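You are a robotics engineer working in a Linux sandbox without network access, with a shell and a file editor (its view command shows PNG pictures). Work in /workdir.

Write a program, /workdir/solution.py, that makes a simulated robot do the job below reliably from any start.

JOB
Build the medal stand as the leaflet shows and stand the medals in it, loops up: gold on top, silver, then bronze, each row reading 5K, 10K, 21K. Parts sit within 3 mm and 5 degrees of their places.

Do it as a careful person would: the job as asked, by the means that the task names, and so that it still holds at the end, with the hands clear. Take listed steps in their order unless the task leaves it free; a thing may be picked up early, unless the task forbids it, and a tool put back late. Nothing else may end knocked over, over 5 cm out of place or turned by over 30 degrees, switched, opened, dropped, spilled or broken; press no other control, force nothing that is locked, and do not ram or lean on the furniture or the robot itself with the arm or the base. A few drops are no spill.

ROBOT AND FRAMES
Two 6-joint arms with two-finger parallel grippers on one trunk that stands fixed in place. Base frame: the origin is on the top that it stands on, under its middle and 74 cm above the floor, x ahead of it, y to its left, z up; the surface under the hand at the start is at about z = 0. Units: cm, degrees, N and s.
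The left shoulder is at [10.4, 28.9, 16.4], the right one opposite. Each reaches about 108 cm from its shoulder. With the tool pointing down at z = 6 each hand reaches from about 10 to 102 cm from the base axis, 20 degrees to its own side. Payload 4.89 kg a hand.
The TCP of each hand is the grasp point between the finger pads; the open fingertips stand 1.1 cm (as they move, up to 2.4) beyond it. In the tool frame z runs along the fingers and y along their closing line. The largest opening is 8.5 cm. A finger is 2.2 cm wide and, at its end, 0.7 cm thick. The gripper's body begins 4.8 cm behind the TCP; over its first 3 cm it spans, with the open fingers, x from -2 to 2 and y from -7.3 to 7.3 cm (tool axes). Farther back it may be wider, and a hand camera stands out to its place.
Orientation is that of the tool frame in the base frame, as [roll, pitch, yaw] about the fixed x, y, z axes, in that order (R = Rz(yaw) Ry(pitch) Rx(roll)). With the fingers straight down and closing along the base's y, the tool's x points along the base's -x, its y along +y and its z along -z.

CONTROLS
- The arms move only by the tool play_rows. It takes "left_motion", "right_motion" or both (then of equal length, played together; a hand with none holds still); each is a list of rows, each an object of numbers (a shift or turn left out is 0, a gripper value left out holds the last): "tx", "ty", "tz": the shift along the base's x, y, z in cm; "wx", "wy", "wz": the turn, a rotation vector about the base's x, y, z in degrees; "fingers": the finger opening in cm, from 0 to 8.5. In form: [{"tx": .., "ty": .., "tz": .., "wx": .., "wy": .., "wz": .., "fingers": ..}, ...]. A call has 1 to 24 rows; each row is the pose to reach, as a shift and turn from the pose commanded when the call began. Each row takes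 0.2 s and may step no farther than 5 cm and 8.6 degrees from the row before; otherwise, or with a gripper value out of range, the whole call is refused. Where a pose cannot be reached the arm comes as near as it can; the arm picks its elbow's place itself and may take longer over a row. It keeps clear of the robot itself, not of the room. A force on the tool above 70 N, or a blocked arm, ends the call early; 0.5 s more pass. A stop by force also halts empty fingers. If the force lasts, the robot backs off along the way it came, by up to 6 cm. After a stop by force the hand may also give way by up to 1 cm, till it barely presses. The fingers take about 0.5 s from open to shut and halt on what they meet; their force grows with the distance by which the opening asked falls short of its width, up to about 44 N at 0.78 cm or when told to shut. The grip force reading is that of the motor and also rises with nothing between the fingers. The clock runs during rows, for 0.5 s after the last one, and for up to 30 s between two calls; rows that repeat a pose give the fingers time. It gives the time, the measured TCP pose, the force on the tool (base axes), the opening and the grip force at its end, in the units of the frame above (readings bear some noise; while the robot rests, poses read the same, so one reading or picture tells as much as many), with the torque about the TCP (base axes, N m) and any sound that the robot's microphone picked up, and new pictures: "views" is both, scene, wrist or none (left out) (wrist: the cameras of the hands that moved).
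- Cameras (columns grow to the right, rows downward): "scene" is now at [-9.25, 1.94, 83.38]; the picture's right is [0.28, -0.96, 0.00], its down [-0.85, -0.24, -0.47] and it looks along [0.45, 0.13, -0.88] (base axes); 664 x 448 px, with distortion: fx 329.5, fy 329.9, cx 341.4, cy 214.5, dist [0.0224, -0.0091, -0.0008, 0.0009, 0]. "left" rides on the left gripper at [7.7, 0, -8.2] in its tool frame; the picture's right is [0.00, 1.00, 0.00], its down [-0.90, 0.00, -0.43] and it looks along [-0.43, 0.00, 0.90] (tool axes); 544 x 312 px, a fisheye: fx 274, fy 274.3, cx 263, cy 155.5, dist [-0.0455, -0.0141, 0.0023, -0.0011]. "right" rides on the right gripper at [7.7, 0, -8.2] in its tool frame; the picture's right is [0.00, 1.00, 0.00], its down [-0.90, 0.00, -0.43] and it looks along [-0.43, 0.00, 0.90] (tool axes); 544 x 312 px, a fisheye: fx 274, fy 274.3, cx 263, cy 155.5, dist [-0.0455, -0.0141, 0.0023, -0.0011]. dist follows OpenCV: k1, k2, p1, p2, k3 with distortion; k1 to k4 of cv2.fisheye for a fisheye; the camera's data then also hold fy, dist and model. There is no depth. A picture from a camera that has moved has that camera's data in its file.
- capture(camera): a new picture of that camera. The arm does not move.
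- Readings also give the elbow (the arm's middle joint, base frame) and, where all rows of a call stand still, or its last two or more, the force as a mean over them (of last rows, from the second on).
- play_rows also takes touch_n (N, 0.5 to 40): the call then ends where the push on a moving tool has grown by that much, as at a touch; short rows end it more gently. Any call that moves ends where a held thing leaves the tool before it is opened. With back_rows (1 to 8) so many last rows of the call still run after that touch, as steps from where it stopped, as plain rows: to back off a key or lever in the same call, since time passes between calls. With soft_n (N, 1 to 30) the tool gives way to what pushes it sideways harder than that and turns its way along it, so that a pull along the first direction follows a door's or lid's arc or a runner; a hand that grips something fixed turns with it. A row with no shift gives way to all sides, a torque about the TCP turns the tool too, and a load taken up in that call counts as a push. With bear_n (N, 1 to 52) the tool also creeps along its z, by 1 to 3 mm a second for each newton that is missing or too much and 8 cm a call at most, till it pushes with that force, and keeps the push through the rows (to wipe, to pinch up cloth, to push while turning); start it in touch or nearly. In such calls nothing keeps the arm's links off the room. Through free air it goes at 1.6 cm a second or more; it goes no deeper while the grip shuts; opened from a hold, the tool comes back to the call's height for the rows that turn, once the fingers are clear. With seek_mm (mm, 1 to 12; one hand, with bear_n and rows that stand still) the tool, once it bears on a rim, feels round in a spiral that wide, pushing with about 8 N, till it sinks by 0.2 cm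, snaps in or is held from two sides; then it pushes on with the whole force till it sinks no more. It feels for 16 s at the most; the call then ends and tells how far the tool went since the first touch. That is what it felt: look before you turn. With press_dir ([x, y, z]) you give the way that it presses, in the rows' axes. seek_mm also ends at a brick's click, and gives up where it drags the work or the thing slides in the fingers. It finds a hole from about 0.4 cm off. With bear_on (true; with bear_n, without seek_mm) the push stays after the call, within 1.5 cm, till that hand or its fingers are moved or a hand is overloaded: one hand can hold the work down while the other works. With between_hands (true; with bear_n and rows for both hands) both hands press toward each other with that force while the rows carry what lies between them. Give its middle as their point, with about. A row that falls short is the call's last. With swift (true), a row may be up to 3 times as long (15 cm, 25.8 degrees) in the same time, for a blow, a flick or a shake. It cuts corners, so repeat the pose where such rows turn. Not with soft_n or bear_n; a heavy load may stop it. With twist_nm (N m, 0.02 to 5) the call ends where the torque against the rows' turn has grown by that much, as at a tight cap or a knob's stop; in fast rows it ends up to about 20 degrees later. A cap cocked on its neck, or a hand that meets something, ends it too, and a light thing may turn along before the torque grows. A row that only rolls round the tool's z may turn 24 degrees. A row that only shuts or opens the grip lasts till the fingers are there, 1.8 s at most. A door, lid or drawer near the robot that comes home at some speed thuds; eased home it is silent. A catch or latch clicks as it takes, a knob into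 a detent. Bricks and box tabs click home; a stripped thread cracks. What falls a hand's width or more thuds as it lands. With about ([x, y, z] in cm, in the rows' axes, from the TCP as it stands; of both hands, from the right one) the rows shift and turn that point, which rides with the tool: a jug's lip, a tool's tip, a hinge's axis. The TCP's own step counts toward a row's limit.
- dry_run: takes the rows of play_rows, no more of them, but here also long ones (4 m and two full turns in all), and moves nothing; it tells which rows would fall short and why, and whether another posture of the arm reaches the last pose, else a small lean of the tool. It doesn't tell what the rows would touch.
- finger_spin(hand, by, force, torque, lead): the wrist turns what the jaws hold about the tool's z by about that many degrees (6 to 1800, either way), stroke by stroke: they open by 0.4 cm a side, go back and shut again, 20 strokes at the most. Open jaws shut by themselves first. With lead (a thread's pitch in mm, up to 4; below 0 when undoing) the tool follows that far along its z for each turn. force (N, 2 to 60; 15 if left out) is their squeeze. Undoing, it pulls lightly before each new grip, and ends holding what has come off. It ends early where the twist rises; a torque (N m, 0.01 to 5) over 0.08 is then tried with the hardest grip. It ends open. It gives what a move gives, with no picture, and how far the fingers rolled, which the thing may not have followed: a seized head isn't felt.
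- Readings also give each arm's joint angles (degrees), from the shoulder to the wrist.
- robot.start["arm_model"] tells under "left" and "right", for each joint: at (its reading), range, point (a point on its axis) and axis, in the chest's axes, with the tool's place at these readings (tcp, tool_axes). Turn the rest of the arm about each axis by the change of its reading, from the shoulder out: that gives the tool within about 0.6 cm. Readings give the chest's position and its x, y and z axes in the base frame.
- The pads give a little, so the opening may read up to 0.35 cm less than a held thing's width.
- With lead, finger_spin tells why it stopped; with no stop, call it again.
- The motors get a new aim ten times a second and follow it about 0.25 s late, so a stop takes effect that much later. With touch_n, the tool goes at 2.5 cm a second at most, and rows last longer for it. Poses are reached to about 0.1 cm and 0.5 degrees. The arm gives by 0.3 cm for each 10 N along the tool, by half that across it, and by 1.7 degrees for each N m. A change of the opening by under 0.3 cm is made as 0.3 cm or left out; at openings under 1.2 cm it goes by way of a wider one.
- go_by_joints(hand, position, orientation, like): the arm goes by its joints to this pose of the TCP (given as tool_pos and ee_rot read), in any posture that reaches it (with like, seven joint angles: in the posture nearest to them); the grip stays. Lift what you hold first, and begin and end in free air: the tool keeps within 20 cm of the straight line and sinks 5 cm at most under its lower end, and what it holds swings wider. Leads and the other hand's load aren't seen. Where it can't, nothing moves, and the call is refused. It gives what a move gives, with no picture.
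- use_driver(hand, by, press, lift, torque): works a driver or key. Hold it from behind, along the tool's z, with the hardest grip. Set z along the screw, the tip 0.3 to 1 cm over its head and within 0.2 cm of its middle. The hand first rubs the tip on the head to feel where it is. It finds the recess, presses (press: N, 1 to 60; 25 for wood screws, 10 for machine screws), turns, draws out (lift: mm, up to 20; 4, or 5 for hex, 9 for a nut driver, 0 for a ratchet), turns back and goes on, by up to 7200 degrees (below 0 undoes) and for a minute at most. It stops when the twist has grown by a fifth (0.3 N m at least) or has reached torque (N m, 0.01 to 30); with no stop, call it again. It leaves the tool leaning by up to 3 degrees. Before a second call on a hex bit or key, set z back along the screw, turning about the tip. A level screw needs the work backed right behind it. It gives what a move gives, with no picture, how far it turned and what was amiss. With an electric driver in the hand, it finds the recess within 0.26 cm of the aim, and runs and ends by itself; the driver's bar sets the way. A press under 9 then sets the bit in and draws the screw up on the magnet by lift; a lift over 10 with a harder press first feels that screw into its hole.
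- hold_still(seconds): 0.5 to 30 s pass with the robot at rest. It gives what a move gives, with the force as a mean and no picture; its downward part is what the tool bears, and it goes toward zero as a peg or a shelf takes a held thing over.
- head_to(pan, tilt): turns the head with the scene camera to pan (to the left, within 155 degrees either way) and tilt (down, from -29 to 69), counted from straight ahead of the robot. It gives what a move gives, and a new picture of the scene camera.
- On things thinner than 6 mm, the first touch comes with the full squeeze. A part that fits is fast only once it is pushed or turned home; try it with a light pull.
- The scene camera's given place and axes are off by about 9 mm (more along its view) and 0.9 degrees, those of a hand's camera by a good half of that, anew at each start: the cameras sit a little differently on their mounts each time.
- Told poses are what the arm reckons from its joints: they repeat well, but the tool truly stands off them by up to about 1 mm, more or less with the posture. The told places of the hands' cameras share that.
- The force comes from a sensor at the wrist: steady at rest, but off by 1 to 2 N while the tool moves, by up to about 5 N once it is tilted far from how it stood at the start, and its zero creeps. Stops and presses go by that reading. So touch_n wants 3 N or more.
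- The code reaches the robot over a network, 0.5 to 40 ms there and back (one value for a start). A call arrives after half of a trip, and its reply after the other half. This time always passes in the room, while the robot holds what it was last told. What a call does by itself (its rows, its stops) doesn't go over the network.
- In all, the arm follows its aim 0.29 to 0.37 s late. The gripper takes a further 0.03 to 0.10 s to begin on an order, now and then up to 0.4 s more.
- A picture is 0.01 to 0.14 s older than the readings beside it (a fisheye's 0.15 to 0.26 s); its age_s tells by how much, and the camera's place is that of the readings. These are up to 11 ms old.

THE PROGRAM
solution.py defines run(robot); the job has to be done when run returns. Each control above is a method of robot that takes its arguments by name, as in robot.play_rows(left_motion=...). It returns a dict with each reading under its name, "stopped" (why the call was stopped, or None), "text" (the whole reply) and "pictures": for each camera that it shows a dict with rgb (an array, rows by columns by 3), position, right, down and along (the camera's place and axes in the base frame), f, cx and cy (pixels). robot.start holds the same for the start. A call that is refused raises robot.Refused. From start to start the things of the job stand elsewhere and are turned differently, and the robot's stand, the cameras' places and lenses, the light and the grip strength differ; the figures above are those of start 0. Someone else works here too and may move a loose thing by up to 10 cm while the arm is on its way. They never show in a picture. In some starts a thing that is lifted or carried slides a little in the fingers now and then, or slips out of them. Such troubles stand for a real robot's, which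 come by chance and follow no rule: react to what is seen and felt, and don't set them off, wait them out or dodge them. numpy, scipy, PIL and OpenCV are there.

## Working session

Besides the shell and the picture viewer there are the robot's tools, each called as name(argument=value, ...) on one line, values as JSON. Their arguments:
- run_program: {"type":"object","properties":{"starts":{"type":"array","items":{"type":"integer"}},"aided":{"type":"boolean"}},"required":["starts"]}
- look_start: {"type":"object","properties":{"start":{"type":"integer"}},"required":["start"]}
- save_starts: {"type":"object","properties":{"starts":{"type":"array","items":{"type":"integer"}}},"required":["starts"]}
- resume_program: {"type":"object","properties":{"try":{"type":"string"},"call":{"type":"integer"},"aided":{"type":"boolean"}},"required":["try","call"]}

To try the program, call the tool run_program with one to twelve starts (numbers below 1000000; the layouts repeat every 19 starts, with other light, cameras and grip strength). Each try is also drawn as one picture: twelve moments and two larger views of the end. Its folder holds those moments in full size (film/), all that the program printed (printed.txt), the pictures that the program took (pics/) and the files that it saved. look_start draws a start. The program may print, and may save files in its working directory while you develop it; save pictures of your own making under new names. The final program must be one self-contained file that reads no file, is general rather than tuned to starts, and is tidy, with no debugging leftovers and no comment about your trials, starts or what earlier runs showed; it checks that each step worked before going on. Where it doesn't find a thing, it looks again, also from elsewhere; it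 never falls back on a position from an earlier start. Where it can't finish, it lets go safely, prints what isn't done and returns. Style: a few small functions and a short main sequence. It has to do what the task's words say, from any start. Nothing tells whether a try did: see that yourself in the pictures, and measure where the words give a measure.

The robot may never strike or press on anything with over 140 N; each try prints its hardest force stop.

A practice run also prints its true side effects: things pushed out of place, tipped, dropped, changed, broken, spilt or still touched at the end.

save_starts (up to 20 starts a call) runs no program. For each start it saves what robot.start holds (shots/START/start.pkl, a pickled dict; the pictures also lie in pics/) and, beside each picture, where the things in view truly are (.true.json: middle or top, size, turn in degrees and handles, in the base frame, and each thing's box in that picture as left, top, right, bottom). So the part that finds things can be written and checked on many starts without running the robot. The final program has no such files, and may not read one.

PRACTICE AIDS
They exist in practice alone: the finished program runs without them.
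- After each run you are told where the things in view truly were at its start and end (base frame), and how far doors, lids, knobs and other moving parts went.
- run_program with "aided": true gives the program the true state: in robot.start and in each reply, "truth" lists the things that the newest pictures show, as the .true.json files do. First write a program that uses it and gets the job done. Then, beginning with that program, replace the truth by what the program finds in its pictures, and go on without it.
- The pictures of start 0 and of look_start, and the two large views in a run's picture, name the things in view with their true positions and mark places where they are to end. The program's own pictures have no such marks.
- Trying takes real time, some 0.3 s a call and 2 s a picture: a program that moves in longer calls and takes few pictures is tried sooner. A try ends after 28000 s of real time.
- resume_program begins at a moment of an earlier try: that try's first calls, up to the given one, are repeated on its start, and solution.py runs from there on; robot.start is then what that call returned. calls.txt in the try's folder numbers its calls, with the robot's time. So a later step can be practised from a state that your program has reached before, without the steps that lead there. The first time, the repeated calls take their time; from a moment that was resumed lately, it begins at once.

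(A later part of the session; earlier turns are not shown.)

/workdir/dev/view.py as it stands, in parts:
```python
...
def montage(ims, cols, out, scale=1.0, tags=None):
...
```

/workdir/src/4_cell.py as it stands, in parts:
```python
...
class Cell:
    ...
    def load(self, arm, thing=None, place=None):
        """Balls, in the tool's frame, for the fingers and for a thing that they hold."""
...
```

run_program(starts=[1,3], aided=true)

```text
start 1: the program ran to its end; ended at 89 s after 56 calls; force stops 0; side effects: none; picture: runs/006_start1/film.png
truly, at the start (base frame, cm): medal stand base middle [15.3, 17.2, 1.0], turned 0.0 degrees; stepped side middle [24.1, 38.3, 6.1], turned -83.0 degrees; stepped side middle [24.8, 33.4, 6.1], turned -83.0 degrees; slotted rail middle [33.0, 72.4, 1.4], turned -167.0 degrees; slotted rail middle [29.3, 51.3, 1.4], turned 178.0 degrees; slotted rail middle [20.5, 63.1, 1.4], turned 0.0 degrees; title plate middle [9.6, -10.7, 2.3], turned -93.0 degrees; round bronze medal middle [19.6, -11.1, 3.5], turned -93.0 degrees; six sided bronze medal middle [24.3, -17.8, 3.4], turned -93.0 degrees; square bronze medal middle [14.9, -4.5, 3.3], turned -93.0 degrees; round silver medal middle [24.9, -5.0, 3.5], turned -93.0 degrees; six sided silver medal middle [14.3, -17.3, 3.4], turned -93.0 degrees; square silver medal middle [19.9, -4.7, 3.3], turned -93.0 degrees; round gold medal middle [14.6, -10.9, 3.5], turned -93.0 degrees; six sided gold medal middle [19.3, -17.5, 3.4], turned -93.0 degrees; square gold medal middle [24.6, -11.4, 3.3], turned -93.0 degrees
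truly, at the end (base frame, cm): medal stand base middle [15.3, 17.2, 1.0], turned 0.0 degrees; stepped side middle [24.1, 38.3, 6.1], turned -83.0 degrees; stepped side middle [24.8, 33.4, 6.1], turned -83.0 degrees; slotted rail middle [33.0, 72.4, 1.4], turned -167.0 degrees; slotted rail middle [29.3, 51.3, 1.4], turned 178.0 degrees; slotted rail middle [20.5, 63.1, 1.4], turned 0.0 degrees; title plate middle [9.6, -10.7, 2.3], turned -93.0 degrees; round bronze medal middle [19.6, -11.1, 3.5], turned -93.0 degrees; six sided bronze medal middle [24.3, -17.8, 3.4], turned -93.0 degrees; square bronze medal middle [14.9, -4.5, 3.3], turned -93.0 degrees; round silver medal middle [24.9, -5.0, 3.5], turned -93.0 degrees; six sided silver medal middle [14.3, -17.3, 3.4], turned -93.0 degrees; square silver medal middle [19.9, -4.7, 3.3], turned -93.0 degrees; round gold medal middle [14.6, -10.9, 3.5], turned -93.0 degrees; six sided gold medal middle [19.3, -17.5, 3.4], turned -93.0 degrees; square gold medal middle [24.6, -11.4, 3.3], turned -93.0 degrees
True True True True True True True True True True True True True True

start 3: the program ran to its end; ended at 107 s after 59 calls; force stops 0; side effects: none; picture: runs/006_start3/film.png
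truly, at the start (base frame, cm): medal stand base middle [30.6, -7.0, 1.0], turned -179.0 degrees; stepped side middle [28.1, 17.0, 6.1], turned -88.0 degrees; stepped side middle [28.3, 12.0, 6.1], turned -88.0 degrees; slotted rail middle [44.4, 44.3, 1.4], turned -153.0 degrees; slotted rail middle [50.1, 33.8, 1.4], turned 2.0 degrees; slotted rail middle [44.6, 26.5, 1.4], turned 4.0 degrees; title plate middle [21.8, -43.4, 2.3], turned -81.0 degrees; round bronze medal middle [31.7, -41.9, 3.5], turned -81.0 degrees; six sided bronze medal middle [37.6, -47.5, 3.4], turned -81.0 degrees; square bronze medal middle [25.8, -36.3, 3.3], turned -81.0 degrees; round silver medal middle [35.7, -34.8, 3.5], turned -81.0 degrees; six sided silver medal middle [27.7, -49.0, 3.4], turned -81.0 degrees; square silver medal middle [30.8, -35.6, 3.3], turned -81.0 degrees; round gold medal middle [26.8, -42.7, 3.5], turned -81.0 degrees; six sided gold medal middle [32.7, -48.3, 3.4], turned -81.0 degrees; square gold medal middle [36.7, -41.2, 3.3], turned -81.0 degrees
truly, at the end (base frame, cm): medal stand base middle [30.6, -7.0, 1.0], turned -179.0 degrees; stepped side middle [28.1, 17.0, 6.1], turned -88.0 degrees; stepped side middle [28.3, 12.0, 6.1], turned -88.0 degrees; slotted rail middle [44.4, 44.3, 1.4], turned -153.0 degrees; slotted rail middle [50.1, 33.8, 1.4], turned 2.0 degrees; slotted rail middle [44.6, 26.5, 1.4], turned 4.0 degrees; title plate middle [21.8, -43.4, 2.3], turned -81.0 degrees; round bronze medal middle [31.7, -41.9, 3.5], turned -81.0 degrees; six sided bronze medal middle [37.6, -47.5, 3.4], turned -81.0 degrees; square bronze medal middle [25.8, -36.3, 3.3], turned -81.0 degrees; round silver medal middle [35.7, -34.8,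 3.5], turned -81.0 degrees; six sided silver medal middle [27.7, -49.0, 3.4], turned -81.0 degrees; square silver medal middle [30.8, -35.6, 3.3], turned -81.0 degrees; round gold medal middle [26.8, -42.7, 3.5], turned -81.0 degrees; six sided gold medal middle [32.7, -48.3, 3.4], turned -81.0 degrees; square gold medal middle [36.7, -41.2, 3.3], turned -81.0 degrees
True True True True True True True True True True True True True True
```

```bash
cd /workdir && ls -la . src dev runs && cat src/1_shapes.py src/2_arm.py
```

```text
.:
total 60
drwxr-xr-x  8 agent agent  4096 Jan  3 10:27 .
drwxr-xr-x 22 root  root   4096 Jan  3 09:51 ..
drwxr-xr-x  2 agent agent  4096 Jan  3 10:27 dev
drwxr-xr-x  2 agent agent  4096 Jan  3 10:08 pics
drwxr-xr-x  8 agent agent  4096 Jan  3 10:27 runs
drwxr-xr-x 21 agent agent  4096 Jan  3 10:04 shots
-rw-r--r--  1 agent agent 27485 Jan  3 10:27 solution.py
drwxr-xr-x  2 agent agent  4096 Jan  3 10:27 src
drwxr-xr-x  3 agent agent  4096 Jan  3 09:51 start0

dev:
total 736
drwxr-xr-x 2 agent agent   4096 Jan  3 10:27 .
drwxr-xr-x 8 agent agent   4096 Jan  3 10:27 ..
-rw-r--r-- 1 agent agent   1278 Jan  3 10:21 an_dry.py
-rw-r--r-- 1 agent agent   2965 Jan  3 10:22 an_dry2.py
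-rw-r--r-- 1 agent agent   2879 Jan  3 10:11 b1.pkl
-rw-r--r-- 1 agent agent   1363 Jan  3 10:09 cam.py
-rw-r--r-- 1 agent agent 668210 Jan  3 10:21 dry2.pkl
-rw-r--r-- 1 agent agent   1789 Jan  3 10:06 e1.py
-rw-r--r-- 1 agent agent   2211 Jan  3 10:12 e2.py
-rw-r--r-- 1 agent agent   1409 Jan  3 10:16 e3.py
-rw-r--r-- 1 agent agent   1034 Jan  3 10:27 e4.py
-rw-r--r-- 1 agent agent    196 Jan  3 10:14 fix2.pkl
-rw-r--r-- 1 agent agent   2025 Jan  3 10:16 kin.py
-rw-r--r-- 1 agent agent   2491 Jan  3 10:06 lib0.py
-rw-r--r-- 1 agent agent   6538 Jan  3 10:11 meas.py
-rw-r--r-- 1 agent agent    788 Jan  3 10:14 meas2.py
-rw-r--r-- 1 agent agent   1478 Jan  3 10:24 meas3.py
-rw-r--r-- 1 agent agent   1015 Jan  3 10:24 ortho_scene.py
-rw-r--r-- 1 agent agent    635 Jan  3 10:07 view.py
-rw-r--r-- 1 agent agent   1398 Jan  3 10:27 wrap.py

runs:
total 32
drwxr-xr-x 8 agent agent 4096 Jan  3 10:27 .
drwxr-xr-x 8 agent agent 4096 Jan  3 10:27 ..
drwxr-xr-x 3 agent agent 4096 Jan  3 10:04 002_start1
drwxr-xr-x 4 agent agent 4096 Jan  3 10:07 003_start15
drwxr-xr-x 4 agent agent 4096 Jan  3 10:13 004_start2
drwxr-xr-x 4 agent agent 4096 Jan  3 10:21 005_start2
drwxr-xr-x 4 agent agent 4096 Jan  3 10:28 006_start1
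drwxr-xr-x 4 agent agent 4096 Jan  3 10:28 006_start3

src:
total 40
drwxr-xr-x 2 agent agent 4096 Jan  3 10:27 .
drwxr-xr-x 8 agent agent 4096 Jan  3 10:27 ..
-rw-r--r-- 1 agent agent 6878 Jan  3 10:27 1_shapes.py
-rw-r--r-- 1 agent agent 6469 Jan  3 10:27 2_arm.py
-rw-r--r-- 1 agent agent 7488 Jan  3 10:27 3_sight.py
-rw-r--r-- 1 agent agent 4218 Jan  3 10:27 4_cell.py
"""Builds the medal stand as its leaflet shows and stands the medals in it.

Things are found by colour in the hand cameras' pictures and measured by fitting their edges.
Units are cm and degrees; poses are 4 x 4 matrices in the base frame.
"""
import itertools

import cv2
import numpy as np
from numpy.linalg import inv, norm
from scipy.spatial.transform import Rotation

X, Y, Z = np.eye(3)


class Trouble(Exception):
    """A step did not work."""


# ---------------------------------------------------------------- poses

def pose(shift=(0, 0, 0), turn=(0, 0, 0)):
    """The pose with this shift and this rotation vector."""
    T = np.eye(4)
    T[:3, :3], T[:3, 3] = cv2.Rodrigues(np.radians(np.asarray(turn, float)))[0], shift
    return T


def flat(x, y, z=0.0, yaw=0.0):
    return pose((x, y, z), yaw * Z)


def raised(T, height):
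    return pose(height * Z) @ T


def apply(T, points):
    return np.asarray(points) @ T[:3, :3].T + T[:3, 3]


def turn_of(T):
    return Rotation.from_matrix(T[:3, :3]).as_rotvec(degrees=True)


def yaw_of(T):
    return np.degrees(np.arctan2(T[1, 0], T[0, 0]))


def line(A, B, step=3.5, angle=7.5):
    """Evenly spaced poses from A (left out) to B."""
    shift, turn = B[:3, 3] - A[:3, 3], turn_of(inv(A) @ B)
    count = max(1, int(np.ceil(max(norm(shift) / step, norm(turn) / angle))))
    return [pose(shift * t) @ A @ pose(turn=turn * t) for t in np.arange(1, count + 1) / count]


DOWN = pose(turn=180 * Y)


# ---------------------------------------------------------------- the kit

def edge_points(a, b, face, other_face, is_slot=False):
    """Points along an edge: place, direction, both faces' normals (as long as the face is wide), slot flag."""
    a, b = np.array(a, float), np.array(b, float)
    count = max(1, int(norm(b - a) / 0.5))
    return [[*(a + (b - a) * (i + 0.5) / count), *((b - a) / norm(b - a)), *face, *other_face, is_slot]
            for i in range(count)]


class Shape:
    """An outline in x and z (anticlockwise) drawn out along y, with slots (x, y, length, width, z) in its top.

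    Boxes (x0, x1, z1) from the foot up stand for its bulk. Patches (colour, x, y, length, width, z, weight)
    tell how it looks from above.
    """

    def __init__(self, outline, thickness, boxes=None, slots=(), patches=()):
        corners = np.array([(x, 0, z) for x, z in outline], float)
        self.corners, self.thickness, self.patches = corners, thickness, patches
        self.length, self.height = np.ptp(corners[:, 0]), corners[:, 2].max()
        boxes = boxes or [(corners[:, 0].min(), corners[:, 0].max(), self.height)]
        self.boxes = [(flat((x0 + x1) / 2, 0, z1 / 2), np.array([x1 - x0, thickness, z1]) / 2) for x0, x1, z1 in boxes]
        edges, half = [], Y * thickness / 2
        for before, a, b in zip(np.roll(corners, 1, 0), corners, np.roll(corners, -1, 0)):
            wall, last_wall = np.cross(Y, b - a), np.cross(Y, a - before)
            for s in (-1, 1):
                edges += edge_points(a + s * half, b + s * half, 2 * s * Y, wall / norm(wall) * thickness)
            if np.cross(wall, last_wall)[1] > 0.45 * norm(wall) * norm(last_wall):
                edges += edge_points(a - half, a + half, wall, last_wall)
        for (x, y, length, width, z), s in itertools.product(slots, (-1, 1)):
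            middle, along, across = np.array([x, y, z]), X * length / 2, Y * width / 2
            edges += edge_points(middle + s * across - along, middle + s * across + along, Z, -0.01 * s * Y, True)
            edges += edge_points(middle + s * along - across, middle + s * along + across, Z, -0.01 * s * X, True)
        self.edges = np.array(edges)


def oblong(length, height):
    return [(-length / 2, 0), (length / 2, 0), (length / 2, height), (-length / 2, height)]


def skyline(steps):
    """The outline and the boxes of a row of blocks (x0, x1, height), given from right to left."""
    top = [corner for x0, x1, z in steps for corner in ((x1, z), (x0, z))]
    return dict(outline=[(steps[-1][0], 0), (steps[0][1], 0)] + top, boxes=steps)


def arc(x, z, radius, angles):
    return [(x + radius * np.cos(a), z + radius * np.sin(a)) for a in np.radians(angles)]


def medal(right_half, top):
    """A medal from the right half of its outline, bottom to top, with its loop."""
    right_half = list(right_half) + [(1, top), (1, top + 0.7)]
    right_half = [p for p, q in zip(right_half, [(0, -1)] + right_half) if norm(np.subtract(p, q)) > 0.05]
    return Shape(right_half + [(-x, z) for x, z in right_half[::-1]], 0.4)


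BASE = Shape(oblong(29, 2), 20, slots=[(-11, 1.5, 1.35, 15.15, 2), (11, 1.5, 1.35, 15.15, 2), (0, -8.5, 11.15, 0.55, 2)],
             patches=[('walnut', 0, 0, 29, 20, 2, 1), ('walnut', 0, 0, 33, 24, 2, -0.5)])
SIDE = Shape(thickness=1.2, **skyline([
    block for x, z in ((5, 10.1), (0, 7.1), (-5, 4.1))
    for block in ((x + 1.375, x + 2.5, z), (x - 1.375, x + 1.375, z - 0.7), (x - 2.5, x - 1.375, z))]))
RAIL = Shape([(-13, 0), (-11.675, 0), (-11.675, 0.7), (-10.325, 0.7), (-10.325, 0), (10.325, 0), (10.325, 0.7),
              (11.675, 0.7), (11.675, 0), (13, 0), (13, 2.8), (-13, 2.8)], 2.6,
             slots=[(x, 0, 4.85, 0.55, 2.8) for x in (-6.4, 0, 6.4)],
             patches=[('oak', 0, 0, 26, 2.6, 2.8, 1), ('oak', 0, 0, 29, 5.6, 2.8, -0.5)])
PLATE = Shape(oblong(11, 3.4), 0.4)
MEDALS = {'5K': medal(arc(0, 2.5, 2.5, np.linspace(-84, 66.4, 13)), 4.98),
          '10K': medal([(1.4, 0), (2.8, 2.425), (1.4, 4.85)], 4.85),
          '21K': medal(arc(1.5, 0.8, 0.8, [-90, -68, -45, -22, 0]) + arc(1.5, 3.8, 0.8, [0, 22, 45, 68, 90]), 4.6)}
SIDE_RACK = Shape(oblong(17, 2), 8.3, patches=[('grey', 0, 0, 17, 8.3, 2, 1), ('grey', 0, 0, 21, 12.3, 2, -0.5)])
MEDAL_RACK = Shape(thickness=19.4, patches=[('grey', 0, 0, 20, 19.4, 1.5, 1), ('grey', 0, 0, 24, 23.4, 1.5, -0.5)], **skyline([
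    (8.7, 10, 0.6), (6.3, 8.7, 2.1), (3.7, 6.3, 0.6), (1.3, 3.7, 2.1), (-1.3, 1.3, 0.6), (-3.7, -1.3, 2.1),
    (-6.3, -3.7, 0.6), (-8.7, -6.3, 1.8), (-10, -8.7, 0.6)]))
LEAFLET = Shape(thickness=42, **skyline([(x, x + 2 if x < 12 else 20, min(26.5, (x + 2) * 1.88)) for x in range(12, -1, -2)]))


class Thing:
    """A shape somewhere: on the table, or on a holder (a thing or an arm) with which it moves."""

    def __init__(self, name, shape, place, holder=None):
        self.name, self.shape, self.place, self.holder = name, shape, place, holder

    @property
    def T(self):
        return self.holder.T @ self.place if self.holder else self.place

    def put(self, T, holder):
        self.place, self.holder = inv(holder.T) @ T if holder else T, holder

    def rests_on(self, other):
        return self is other or isinstance(self.holder, Thing) and self.holder.rests_on(other)

    def boxes(self, margin=0.0):
        T = self.T
        return [(T @ middle, half + margin) for middle, half in self.shape.boxes]


# ---------------------------------------------------------------- the arms

UPPER_ARM, FOREARM, SIDEWAYS, WRIST, TOOL = 42.5, 39.2, 13.4, 10.0, 24.2
JOINT_LOW, JOINT_HIGH = np.array([-165, -85, 14, -80, -70, -171]), np.array([165, 100, 157, 80, 70, 171])
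PARKED = np.array([0, -26, 73, 0, 0, 0])
HAND_BALLS = np.array([(0, s * y, z, r) for s in (-1, 1) for y, z, r in ((3.3, -2.7, 0.8), (4.6, -4.6, 0.8), (5.7, -6.4, 0.9),
                                                                        (1.6, -5, 2))]
                      + [(0, 0, -8.7, 3.8), (0, 0, -13, 3.8), (0, 0, -18, 4), (0, 0, -28, 4.2), (5, 0, -10, 1.5), (8.2, 0, -9, 2.5)])
MAST_BALLS = np.array([(0, 0, 2, 5)] + [(x, 0, 10, 3) for x in (-6, -2, 1, 4)]
                      + [(-1 - z / 9, 0, 11 + z, 2.6) for z in range(3, 66, 4)] + [(-9, 0, 83, 9)])


def balls_along(a, b, radius, count):
    return np.c_[np.linspace(a, b, count), np.full(count, radius)]


def moved_balls(T, balls):
    return np.c_[apply(T, balls[:, :3]), balls[:, 3]]


def ball_gap(these, those):
    return (norm(these[:, None, :3] - those[None, :, :3], axis=2) - these[:, 3:] - those[:, 3]).min()


def box_gap(balls, boxes):
    """The least distance between any of the balls and any of the boxes."""
    if not boxes:
        return np.inf
    T, half = map(np.array, zip(*boxes))
    local = (balls[None, :, :3] - T[:, None, :3, 3]) @ T[:, :3, :3]
    return (norm(np.maximum(np.abs(local) - half[:, None], 0), axis=2) - balls[:, 3]).min()


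def fingertips(opening):
    """How far the fingertips stand beyond the TCP."""
    return 1.1 + np.sqrt(5.75 ** 2 - (opening / 2 - 0.57) ** 2) - 4.4


class Arm:
    """One arm: its readings, its kinematics and its moves."""

    def __init__(self, robot, name):
        self.robot, self.name, self.inward = robot, name, 1 if name == 'right' else -1
        self.foot = np.add(robot.start['arm_model'][name]['point'][0], robot.start['chest position'])
        self.mount = np.eye(4)
        self.read(robot.start)

    def read(self, reply):
        self.T = pose(reply[self.name + '_tool_pos'])
        self.T[:3, :3] = Rotation.from_euler('xyz', reply[self.name + '_ee_rot'], degrees=True).as_matrix()
        self.width = reply[self.name + '_width']
        self.force = np.array(reply.get(self.name + '_mean force', reply[self.name + '_force']))
        self.torque = np.array(reply[self.name + '_torque'])

    def joints(self, T):
        """Heading, lean, elbow and the three wrist angles for a tool pose; not a number where there are none."""
        reach = T[:3, 3] - TOOL * T[:3, 2] - self.foot
        with np.errstate(invalid='ignore'):
            heading = np.arctan2(reach[1], reach[0]) - self.inward * np.arcsin(SIDEWAYS / norm(reach[:2]))
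            out, left = np.array([np.cos(heading), np.sin(heading), 0]), np.array([-np.sin(heading), np.cos(heading), 0])
            link = np.cross(T[:3, 2], left)
            link /= norm(link)
            r, h = (reach - WRIST * link) @ out, reach[2] - WRIST * link[2]
            elbow = np.arccos((r * r + h * h - UPPER_ARM ** 2 - FOREARM ** 2) / (2 * UPPER_ARM * FOREARM))
        lean = np.arctan2(r, h) - np.arctan2(FOREARM * np.sin(elbow), UPPER_ARM + FOREARM * np.cos(elbow))
        return np.degrees([heading, lean, elbow, np.arctan2(link[2], link @ out), np.arcsin(T[:3, 2] @ left),
                           np.arctan2(-T[:3, 1] @ link, -T[:3, 0] @ link)])

    def body(self, q):
        """The tool pose at these joint angles, and balls that fill the trunk end, the forearm and the hand."""
        swing = flat(*self.foot, q[0])
        inward = self.inward * swing[:3, 1]
        shoulder = self.foot + 13.8 * inward
        elbow = shoulder + UPPER_ARM * (swing @ pose(turn=q[1] * Y))[:3, 2]
        wrist = elbow - 13.1 * inward + FOREARM * (swing @ pose(turn=(q[1] + q[2]) * Y))[:3, 2]
        link = swing @ pose(turn=-q[3] * Y)
        T = link @ pose(turn=q[4] * X) @ pose(turn=q[5] * Z) @ DOWN
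        knuckle = wrist + 12.7 * inward + WRIST * link[:3, 0]
        T[:3, 3] = knuckle + TOOL * T[:3, 2]
        near = np.r_[balls_along(self.foot - 13 * Z, self.foot, 6.5, 4), balls_along(self.foot, self.foot + 15.8 * inward, 6, 5),
                     balls_along(shoulder, elbow, 5.2, 11), balls_along(elbow, elbow - 13.1 * inward, 6, 3)]
        fore = np.r_[balls_along(elbow - 13.1 * inward, wrist, 4.2, 9), balls_along(wrist, wrist + 12.7 * inward, 4.2, 3)]
        return T, near, fore, np.r_[balls_along(knuckle - 15 * link[:3, 0], knuckle, 4.2, 4), moved_balls(T, HAND_BALLS)]

    def balls(self):
        return np.vstack(self.body(self.joints(self.T))[1:])

    def finger_boxes(self):
        """Boxes round the pads and their links, as they stand now."""
        tip, y = fingertips(self.width), self.width / 2
        parts = ((1.1, y + 0.6, 0.6, tip - 1.9, 1.9), (1.5, y + 1.7, 1.7, tip - 5, 1.4), (2, 0, 7.3, tip - 9, 3))
        return [(self.T @ flat(0, s * middle, z), np.array([half_x, half_y, half_z]) + 0.08)
                for half_x, middle, half_y, z, half_z in parts for s in (-1, 1)]

    def rows(self, poses):
        """The poses as shifts and turns from where the tool is."""
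        rows, last = [], np.zeros(3)
        for T in poses:
            turn = turn_of(T @ inv(self.T))
            last = min(turn, turn * (1 - 360 / max(norm(turn), 1e-9)), key=lambda w: norm(w - last))
            rows.append(dict(zip(('tx', 'ty', 'tz', 'wx', 'wy', 'wz'), map(float, [*(T[:3, 3] - self.T[:3, 3]), *last]))))
        return rows

    def can_play(self, poses):
        return 'short' not in self.robot.dry_run(**{self.name + '_motion': self.rows(poses)})['text']

    def play(self, poses, fingers=None, **options):
        """Moves through closely spaced poses; tells why it stopped early, if it did."""
        while poses:
            poses = line(self.T, poses[0], 4.8, 8.3) + poses[1:]
            rows, poses = self.rows(poses[:20]), poses[20:]
            if fingers is not None:
                rows = [dict(row, fingers=fingers) for row in rows]
            reply = self.robot.play_rows(**{self.name + '_motion': rows}, **options)
            self.read(reply)
            if reply['stopped']:
                return reply['stopped']

    def move(self, T, fingers=None, step=3.5, rest=2, **options):
        """Moves straight to a pose and rests there for some rows."""
        return self.play(line(self.T, T, step) + [T] * rest, fingers, **options)
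```

```bash
cd /workdir && cat src/3_sight.py src/4_cell.py dev/wrap.py dev/e4.py dev/view.py dev/cam.py
```

```text
# ---------------------------------------------------------------- seeing

def behind_boxes(points, eye, boxes):
    """Which points are hidden from the eye by any of the boxes."""
    hidden = np.zeros(len(points), bool)
    for T, half in boxes:
        start, ray = (points - T[:3, 3]) @ T[:3, :3], (eye - points) @ T[:3, :3] + 1e-9
        a, b = (-half - start) / ray, (half - start) / ray
        enter, leave = np.minimum(a, b).max(1), np.maximum(a, b).min(1)
        hidden |= (leave > np.maximum(enter, 0)) & (enter < 1)
    return hidden


def behind_balls(points, eye, balls):
    ray, offset = points - eye, balls[:, :3] - eye
    far = norm(ray, axis=1, keepdims=True)
    along = np.clip(ray / far @ offset.T, 0, far)
    return ((offset ** 2).sum(1) - along ** 2 < balls[:, 3] ** 2).any(1)


class Shot:
    """A picture of a hand camera, and what of the robot may stand in its way."""

    def __init__(self, picture, arm, other_arm):
        self.lens, self.arm = picture, arm
        self.image = cv2.GaussianBlur(picture['rgb'].astype(np.float32), (0, 0), 0.6)
        self.told = pose(picture['position'])
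        self.told[:3, :3] = Rotation.from_matrix(np.array([picture[k] for k in ('right', 'down', 'along')]).T).as_matrix()
        self.fingers = arm.finger_boxes() + other_arm.finger_boxes()
        self.robot = np.r_[arm.body(arm.joints(arm.T))[1], other_arm.balls(), MAST_BALLS]

    @property
    def T(self):
        return self.told @ self.arm.mount

    def project(self, points):
        local, k = apply(inv(self.T), points), self.lens['dist']
        radius = norm(local[:, :2], axis=1) + 1e-9
        angle = np.minimum(np.arctan2(radius, local[:, 2]), 1.3)
        bent = angle * np.polyval([*k[3::-1], 1], angle ** 2) / radius
        return local[:, :2] * bent[:, None] * (self.lens['f'], self.lens['fy']) + (self.lens['cx'], self.lens['cy'])

    def sees(self, points, boxes=()):
        """Which points lie in the picture with neither the robot nor a box in front."""
        pixel, eye = self.project(points), self.T[:3, 3]
        seen = ((pixel > 6) & (pixel < np.array(self.image.shape[1::-1]) - 7)).all(1)
        seen &= norm(pixel - (self.lens['cx'], self.lens['cy']), axis=1) < 0.9 * self.lens['f']
        seen[seen] = ~behind_balls(points[seen], eye, self.robot)
        seen[seen] = ~behind_boxes(points[seen], eye, self.fingers + list(boxes))
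        return seen

    def edges_of(self, thing, things):
        """The edge points of a thing that should show clearly, in the base frame."""
        T, own = thing.T, thing.shape.edges
        edges = np.c_[apply(T, own[:, :3]), (own[:, 3:12].reshape(-1, 3) @ T[:3, :3].T).reshape(-1, 9), own[:, 12]]
        ray = self.T[:3, 3] - edges[:, :3]
        far = norm(ray, axis=1)
        steep = norm(np.cross(ray, edges[:, 3:6]), axis=1) / far
        narrow, wide = np.sort([(ray * edges[:, i:i + 3]).sum(1) for i in (6, 9)], 0) * self.lens['f'] / (far ** 2 * steep + 1e-6)
        clear = (wide > 2.5) & ((narrow < 0.6) | (narrow > 2.5)) & (steep > 0.4) & (edges[:, 2] > 0.15)
        boxes = [box for other in things if other is not thing for box in other.boxes(0.15)]
        if len(thing.shape.boxes) > 1:
            boxes += thing.boxes(-0.02)
        clear[clear] = self.sees(edges[clear, :3], boxes)
        return clear

    def find_edges(self, edges, reach):
        """For each edge point: how many pixels off the picture's edge lies, its contrast, and pixels per cm of shift."""
        points = edges[:, :3]
        pixel = self.project(points)
        slopes = np.stack([self.project(points + 0.01 * axis) - pixel for axis in (X, Y, Z)], 2) / 0.01
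        along = np.einsum('nij,nj->ni', slopes, edges[:, 3:6])
        along /= norm(along, axis=1, keepdims=True)
        across = along[:, ::-1] * (1, -1)
        slope = np.einsum('ni,nij->nj', across, slopes)
        offsets = np.arange(-reach - 1, reach + 1.1, 0.25)
        grid = pixel[:, None] + offsets[:, None] * across[:, None]
        profile = sum(cv2.remap(self.image, np.float32(grid + s * along[:, None]), None, cv2.INTER_CUBIC,
                                borderMode=cv2.BORDER_REPLICATE) for s in (-1, 0, 1)) / 3
        change = (profile[:, 4:] - profile[:, :-4]) / (profile.mean((1, 2), keepdims=True) + 20)
        contrast, offsets = norm(change, axis=2), offsets[3:-3]
        left, middle, right = contrast[:, :-2], contrast[:, 1:-1], contrast[:, 2:]
        brighter_inside = change.sum(2)[:, 1:-1] * ((slope * edges[:, 9:12]).sum(1) * edges[:, 12])[:, None] > 0
        score = np.where((middle >= left) & (middle > right) & ~brighter_inside, middle * np.exp(-(offsets / reach) ** 2), 0)
        best = np.arange(len(points)), score.argmax(1)
        fine = 0.125 * (left - right)[best] / np.minimum((left - 2 * middle + right)[best], -1e-6)
        return offsets[best[1]] + np.clip(fine, -0.2, 0.2), middle[best] * (score[best] > 0), slope


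def twist_slopes(T, points, slope):
    """How far the points move across their edges, in pixels, per cm and per degree that the frame T moves."""
    return np.c_[slope @ T[:3, :3], np.radians(np.cross(points - T[:3, 3], slope) @ T[:3, :3])]


ON_TABLE = (3, 3, 0.04, 0.08, 0.08, 8)
FIXED, MOUNT = (1e-4,) * 6, (0.6, 0.6, 0.6, 0.6, 0.6, 0.6)
FAINT = 0.04


def placed_edges(thing, chosen):
    T, own = thing.T, thing.shape.edges[chosen]
    return np.c_[apply(T, own[:, :3]), (own[:, 3:12].reshape(-1, 3) @ T[:3, :3].T).reshape(-1, 9), own[:, 12]]


def fit(thing, shots, things, leeway=ON_TABLE, reach=6, mount_leeway=FIXED):
    """Moves a thing, with what rests on it, till its edges lie on those in the shots.

    The leeways say how far it, and the camera on its mount, may be off in their own axes. Returns the share of
    edge points that match, along the thing or across it, whichever is less.
    """
    group = [t for t in things if t.rests_on(thing)]
    stiffness, total = 1 / np.r_[leeway, mount_leeway] ** 2, np.zeros(12)
    for turn, window in enumerate([reach, reach] + [r for r in (10, 7, 5, 3) if r < reach] + [2, 2]):
        if turn % 2 == 0 and window > 2 or turn == 0:
            chosen = [[shot.edges_of(t, things) for t in group] for shot in shots]
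        found = []
        for shot, picks in zip(shots, chosen):
            edges = np.vstack([placed_edges(t, pick) for t, pick in zip(group, picks)])
            if len(edges):
                offset, contrast, slope = shot.find_edges(edges, window)
                found.append(np.c_[twist_slopes(thing.T, edges[:, :3], slope), -twist_slopes(shot.T, edges[:, :3], slope),
                                   offset, contrast, np.abs(edges[:, 3:6] @ thing.T[:3, 0])])
        if not found:
            return 0.0
        found = np.vstack(found)
        slopes, (offset, contrast, lengthwise), step = found[:, :12], found[:, 12:].T, np.zeros(12)
        for _ in range(6):
            weight = (contrast > FAINT) * np.minimum(contrast / 0.2, 1) / (1 + ((offset - slopes @ step) / (window / 4)) ** 2)
            step = np.linalg.solve(slopes.T * weight @ slopes + np.diag(stiffness), slopes.T * weight @ offset - stiffness * total)
        total += step
        thing.place = thing.place @ pose(step[:3], step[3:6])
        shots[0].arm.mount = shots[0].arm.mount @ pose(step[6:9], step[9:])
    match = (contrast > FAINT) & (np.abs(offset - slopes @ step) < 1)
    return min(match[part].sum() / (part.sum() + 1) for part in (lengthwise > 0.7, lengthwise <= 0.7))


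# ---------------------------------------------------------------- getting about

class Cell:
    """Both arms, and what is known of the things on the table."""

    def __init__(self, robot):
        self.robot, self.things = robot, []
        self.arms = Arm(robot, 'left'), Arm(robot, 'right')

    def other(self, arm):
        return self.arms[arm is self.arms[0]]

    def shoot(self, arm):
        return Shot(self.robot.capture(camera=arm.name)['pictures'][arm.name], arm, self.other(arm))

    def clearance(self, arm, joints, load=None, partner=None):
        """The least room that the arm has at any of these joint angles; load: more balls, riding on the tool."""
        joints = np.reshape(joints, (-1, 6))
        if not ((joints >= JOINT_LOW) & (joints <= JOINT_HIGH)).all():
            return -np.inf
        partner = np.r_[self.other(arm).balls() if partner is None else partner, MAST_BALLS]
        room, balls = np.inf, []
        for q in joints:
            T, near, fore, hand = arm.body(q)
            hand = hand if load is None else np.r_[hand, moved_balls(T, load)]
            room = min(room, ball_gap(hand, near) - 1)
            balls += [near[4:], fore, hand]
        balls = np.vstack(balls)
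        standing = [t for t in self.things if not isinstance(t.holder, Arm)]
        side_wall = max([73] + [t.T[1, 3] + 20 for t in standing])
        return min(room, ball_gap(balls, partner) - 0.5, box_gap(balls, [box for t in standing for box in t.boxes()]) + 1,
                   (balls[:, 2] - balls[:, 3]).min(), side_wall + 2 - (balls[:, 1] + balls[:, 3]).max(),
                   85 - (balls[:, 0] + balls[:, 3]).max())

    def route(self, arm, start, goal, load, partner=None):
        """Poses from start to goal: straight up as far as needed, over by the joints, straight down."""
        best = -np.inf, None
        for height in (0, 22, 28, 36, 46, 57):
            top, over = (raised(T, max(0, height - T[2, 3])) for T in (start, goal))
            a, b = arm.joints(top), arm.joints(over)
            if np.isnan(a + b).any():
                continue
            sweep = np.abs(b - a)
            joints = np.linspace(a, b, 2 + int(max(sweep[0] + sweep[5] + sweep[3] + sweep[4], 2 * sweep[:3].max()) / 7))
            room = self.clearance(arm, joints, load, partner) - height / 60
            if room > best[0]:
                best = room, top, joints
            if room > 2.5:
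                break
        if best[0] < 0.3:
            return None
        poses = [start]
        for T in [best[1]] + [arm.body(q)[0] for q in best[2][1:]] + [goal]:
            poses += line(poses[-1], T, 4.5, 8)
        return poses

    def load(self, arm, thing=None, place=None):
        """Balls, in the tool's frame, for the fingers and for a thing that they hold."""
        held = [(t, t.place) for t in self.things if t.holder is arm] + ([(thing, place)] if thing else [])
        balls = [np.array([(0, s * (1 + (arm.width if arm.width > 4 else 1.5) / 2), 0.8, 1.6) for s in (-1, 1)])]
        for t, T in held:
            radius = max(t.shape.thickness * 0.7, 0.8)
            balls += [moved_balls(T, balls_along(a, b, radius, 2 + int(norm(b - a) / 2)))
                      for a, b in zip(t.shape.corners, np.roll(t.shape.corners, 1, 0))]
        return np.vstack(balls)

    def go(self, arm, goal, fingers=None):
        """Takes the tool to a pose by a clear way, if there is one."""
        poses = self.route(arm, arm.T, goal, self.load(arm))
        if poses is None or not arm.can_play(thinned(poses, 24)):
            return False
        stopped = arm.play(poses[1:] + [goal] * 2, fingers)
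        if stopped:
            raise Trouble(f'the {arm.name} arm was stopped on its way: {stopped}')
        return True

    def park(self, arm):
        """Folds the arm upright, turned inward as far as it can go."""
        for heading in (90, 60, 30, 0, -30, -60):
            goal = arm.body(PARKED + (arm.inward * heading, 0, 0, 0, 0, 0))[0]
            if norm(goal - arm.T) < 1 or self.go(arm, goal):
                return


def thinned(poses, count):
    return [poses[i] for i in np.unique(np.linspace(0, len(poses) - 1, count).round().astype(int))]


import pickle, traceback, time
DEV = dict(shots=[], events=[], truth=None)
class Spy:
    def __init__(s, robot):
        s.r, s.start, s.Refused, s.n = robot, robot.start, robot.Refused, 0
        DEV['truth'] = robot.start.get('truth'); DEV['spy'] = s; s.last = robot.start
    def __getattr__(s, name):
        def call(**kw):
            out = getattr(s.r, name)(**kw); s.n += 1
            if name != 'dry_run':
                if 'clock' in out: s.last = out
                if out.get('truth') is not None and out.get('pictures'): DEV['truth'] = out['truth']
                DEV['events'].append((s.n, name, {k: (v[-1], len(v)) if 'motion' in k else v for k, v in kw.items()}, out['text']))
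            return out
        return call
_shoot = Cell.shoot
def shoot(self, arm):
    shot = _shoot(self, arm)
    import sys
    DEV['shots'].append(dict(n=DEV['spy'].n, by=sys._getframe(1).f_code.co_name, pic=shot.lens, arm=arm.name, mount=arm.mount.copy(), truth=DEV['truth'],
                             arms={a.name: (a.T.copy(), a.width) for a in self.arms},
                             things=[(t.name, t.T.copy(), getattr(t.holder, 'name', None)) for t in self.things]))
    return shot
Cell.shoot = shoot
def dump():
    DEV['start'] = {k: v for k, v in DEV['spy'].start.items() if k != 'pictures'}
    pickle.dump({k: v for k, v in DEV.items() if k != 'spy'}, open('log.pkl', 'wb'))

def view_from(spot, yaw, tilt):
    return flat(*spot, yaw) @ pose(turn=tilt * Y) @ DOWN

def run(robot):
    cell = Cell(Spy(robot))
    try:
        b = [t for t in robot.start['truth'] if 'base' in t['name']][0]
        for arm in cell.arms:
            arm.move(raised(arm.T, max(0, 42 - arm.T[2, 3])), 1.2)
        cell.things.append(Thing('table', Shape(oblong(20, 27), 150), flat(60, 0)))
        cell.park(cell.arms[1])
        for arm, spots in zip(cell.arms, ([(32, 55, 48), (30, 25, 48), (30, -5, 48)], [(30, 0, 48), (30, -25, 48), (32, -50, 48)])):
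            for spot in spots:
                print(cell.go(arm, view_from(spot, 0, 15)), end=' ')
                cell.shoot(arm)
            cell.things.clear()
            over = flat(*b['centre'][:2], 24) @ DOWN
            q = arm.joints(over)
            for spin in (-135, -45, 45, 135):
                q[5] = spin
                print(cell.go(arm, arm.body(q)[0]), end=' ')
                cell.shoot(arm)
            cell.park(arm)
    finally:
        dump()
import cv2, numpy as np, pickle
def montage(ims, cols, out, scale=1.0, tags=None):
    ims=[cv2.resize(np.ascontiguousarray(i),None,fx=scale,fy=scale,interpolation=cv2.INTER_CUBIC) for i in ims]
    if tags:
        for i,t in zip(ims,tags): cv2.putText(i,str(t),(5,18),cv2.FONT_HERSHEY_SIMPLEX,0.6,(255,255,0),2)
    h=max(i.shape[0] for i in ims); w=max(i.shape[1] for i in ims)
    rows=(len(ims)+cols-1)//cols
    M=np.zeros((rows*h,cols*w,3),np.uint8)
    for k,i in enumerate(ims):
        if i.ndim==2: i=np.dstack([i]*3)
        M[k//cols*h:k//cols*h+i.shape[0],k%cols*w:k%cols*w+i.shape[1]]=i
    cv2.imwrite(out,M[:,:,::-1])
import numpy as np, cv2
from scipy.spatial.transform import Rotation as Rot
def Rz(a): return Rot.from_euler('z', a, degrees=True).as_matrix()
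def campose(pic):
    R=np.array([pic['right'],pic['down'],pic['along']],float).T
    u,_,vt=np.linalg.svd(R)
    return np.array(pic['position'],float),u@vt
def project(pic,P,fix=None):
    p,R=campose(pic)
    if fix is not None:
        p=p+R@fix[:3]; R=R@Rot.from_rotvec(fix[3:6],degrees=True).as_matrix()
    Q=(P-p)@R
    r=np.hypot(Q[...,0],Q[...,1])+1e-9
    th=np.arctan2(r,Q[...,2]); k=pic['dist']; t2=th*th
    d=th*(1+t2*(k[0]+t2*(k[1]+t2*(k[2]+t2*k[3]))))/r
    return np.stack([pic['f']*d*Q[...,0]+pic['cx'],pic['fy']*d*Q[...,1]+pic['cy']],-1)
def rect(pic,o,u,v,ur,vr,s=40,fix=None,grid=True):
    a=np.arange(ur[0]*s,ur[1]*s)/s; b=np.arange(vr[1]*s,vr[0]*s,-1)/s
    P=np.array(o)+a[None,:,None]*np.array(u)+b[:,None,None]*np.array(v)
    uv=project(pic,P,fix).astype(np.float32)
    im=cv2.remap(pic['rgb'],uv[...,0],uv[...,1],cv2.INTER_CUBIC)
    im=(255*(im/255.)**0.65).astype(np.uint8)
    if grid:
        for x in range(int(np.ceil(ur[0])),int(ur[1])+1):
            for y in range(int(np.ceil(vr[0])),int(vr[1])+1):
                c=(int(round((x-ur[0])*s)),int(round((vr[1]-y)*s)))
                cv2.circle(im,c,2 if (x%5 or y%5) else 4,(255,0,0) if (x or y) else (0,255,0),-1)
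    return im
```

```bash
cd /workdir && ls runs/006_start1 runs/006_start1/film | head -40; cat > dev/show.py <<'E'
import sys,pickle
sys.path.insert(0,'dev')
from view import montage
L=pickle.load(open(sys.argv[1]+'/log.pkl','rb'))
idx=eval(sys.argv[2]) if len(sys.argv)>2 else range(len(L['shots']))
S=[L['shots'][i] for i in idx]
montage([s['pic']['rgb'] for s in S],int(sys.argv[3]) if len(sys.argv)>3 else 3,'pics/m.png',float(sys.argv[4]) if len(sys.argv)>4 else 1,[f"{i} {s['arm']} {s['by']}" for i,s in zip(idx,S)])
E
python dev/show.py runs/006_start1 "range(14)" 3 0.9; python - <<'E'
import pickle
L=pickle.load(open('/workdir/runs/006_start1/log.pkl','rb'))
print(L['shots'][1]['truth'][:3]); print([t['name'] for t in L['start']['truth']])
print(L['events'][3]); print(L['shots'][0]['pic'].keys())
E
```

```text
runs/006_start1:
calls.txt
film
film.png
log.pkl
pics
printed.txt
solution.py

runs/006_start1/film:
00_0s.png
01_7s.png
02_14s.png
03_24s.png
04_31s.png
05_40s.png
06_55s.png
07_64s.png
08_70s.png
09_78s.png
10_87s.png
11_89s.png
[{'name': 'medal stand base', 'centre': [15.3, 17.2, 1.0], 'size': [29.0, 20.0, 2.0], 'yaw': 0.0, 'tilt': 0, 'foot_top_z': [0.0, 2.0]}, {'name': 'stepped side', 'centre': [24.1, 38.3, 6.1], 'size': [1.2, 15.0, 10.1], 'yaw': -83.0, 'tilt': 0, 'foot_top_z': [1.0, 11.1]}, {'name': 'stepped side', 'centre': [24.8, 33.4, 6.1], 'size': [1.2, 15.0, 10.1], 'yaw': -83.0, 'tilt': 0, 'foot_top_z': [1.0, 11.1]}]
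['medal stand base', 'stepped side', 'stepped side', 'slotted rail', 'slotted rail', 'slotted rail', 'title plate', 'round bronze medal', 'six sided bronze medal', 'square bronze medal', 'round silver medal', 'six sided silver medal', 'square silver medal', 'round gold medal', 'six sided gold medal', 'square gold medal']
(6, 'play_rows', {'left_motion': ({'tx': -19.189999999999998, 'ty': -3.289999999999999, 'tz': 6.060000000000002, 'wx': 0.09941295065453364, 'wy': 14.899996209119797, 'wz': -0.013176231231149882}, 10)}, "clock: 9.8\nleft_tool_pos: [32.05, 55.02, 48.06]\nleft_ee_rot: [-179.9, -14.8, -180.0]\nleft_force: [0.4, 0.7, -0.1]\nleft_mean force: [-0.28, 0.52, 0.02]\nleft_torque: [-0.07, 0.05, 0.0]\nleft_width: 1.2\nleft_grip_force: 0.2\nleft_joint angles: [-44.7, -18.2, 0.0, 83.2, 54.3, 100.3, -43.7]\nleft_elbow: [-2.9, 32.21, 56.79]\nright_tool_pos: [4.42, -17.98, 57.14]\nright_ee_rot: [-179.9, 0.1, -120.0]\nright_force: [0.1, -0.5, -0.4]\nright_mean force: [0.25, -0.34, -0.45]\nright_torque: [0.06, 0.01, -0.02]\nright_width: 1.2\nright_grip_force: 0.0\nright_joint angles: [60.0, -26.1, 0.0, 73.1, 47.1, 90.1, 0.0]\nright_elbow: [-4.01, -57.8, 54.59]\nleft joints allow a turn about the tool's z of: [130.0, -210.0]\nchest position: [-0.02, -0.0, 16.39]\nchest axes: [[1.0, 0.0, 0.0], [0.0, 1.0, 0.0], [0.0, 0.0, 1.0]]\nhead pan, tilt: [31.0, 64.4]")
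dict_keys(['position', 'right', 'down', 'along', 'f', 'cx', 'cy', 'fy', 'dist', 'model', 'age_s', 'rgb'])
```

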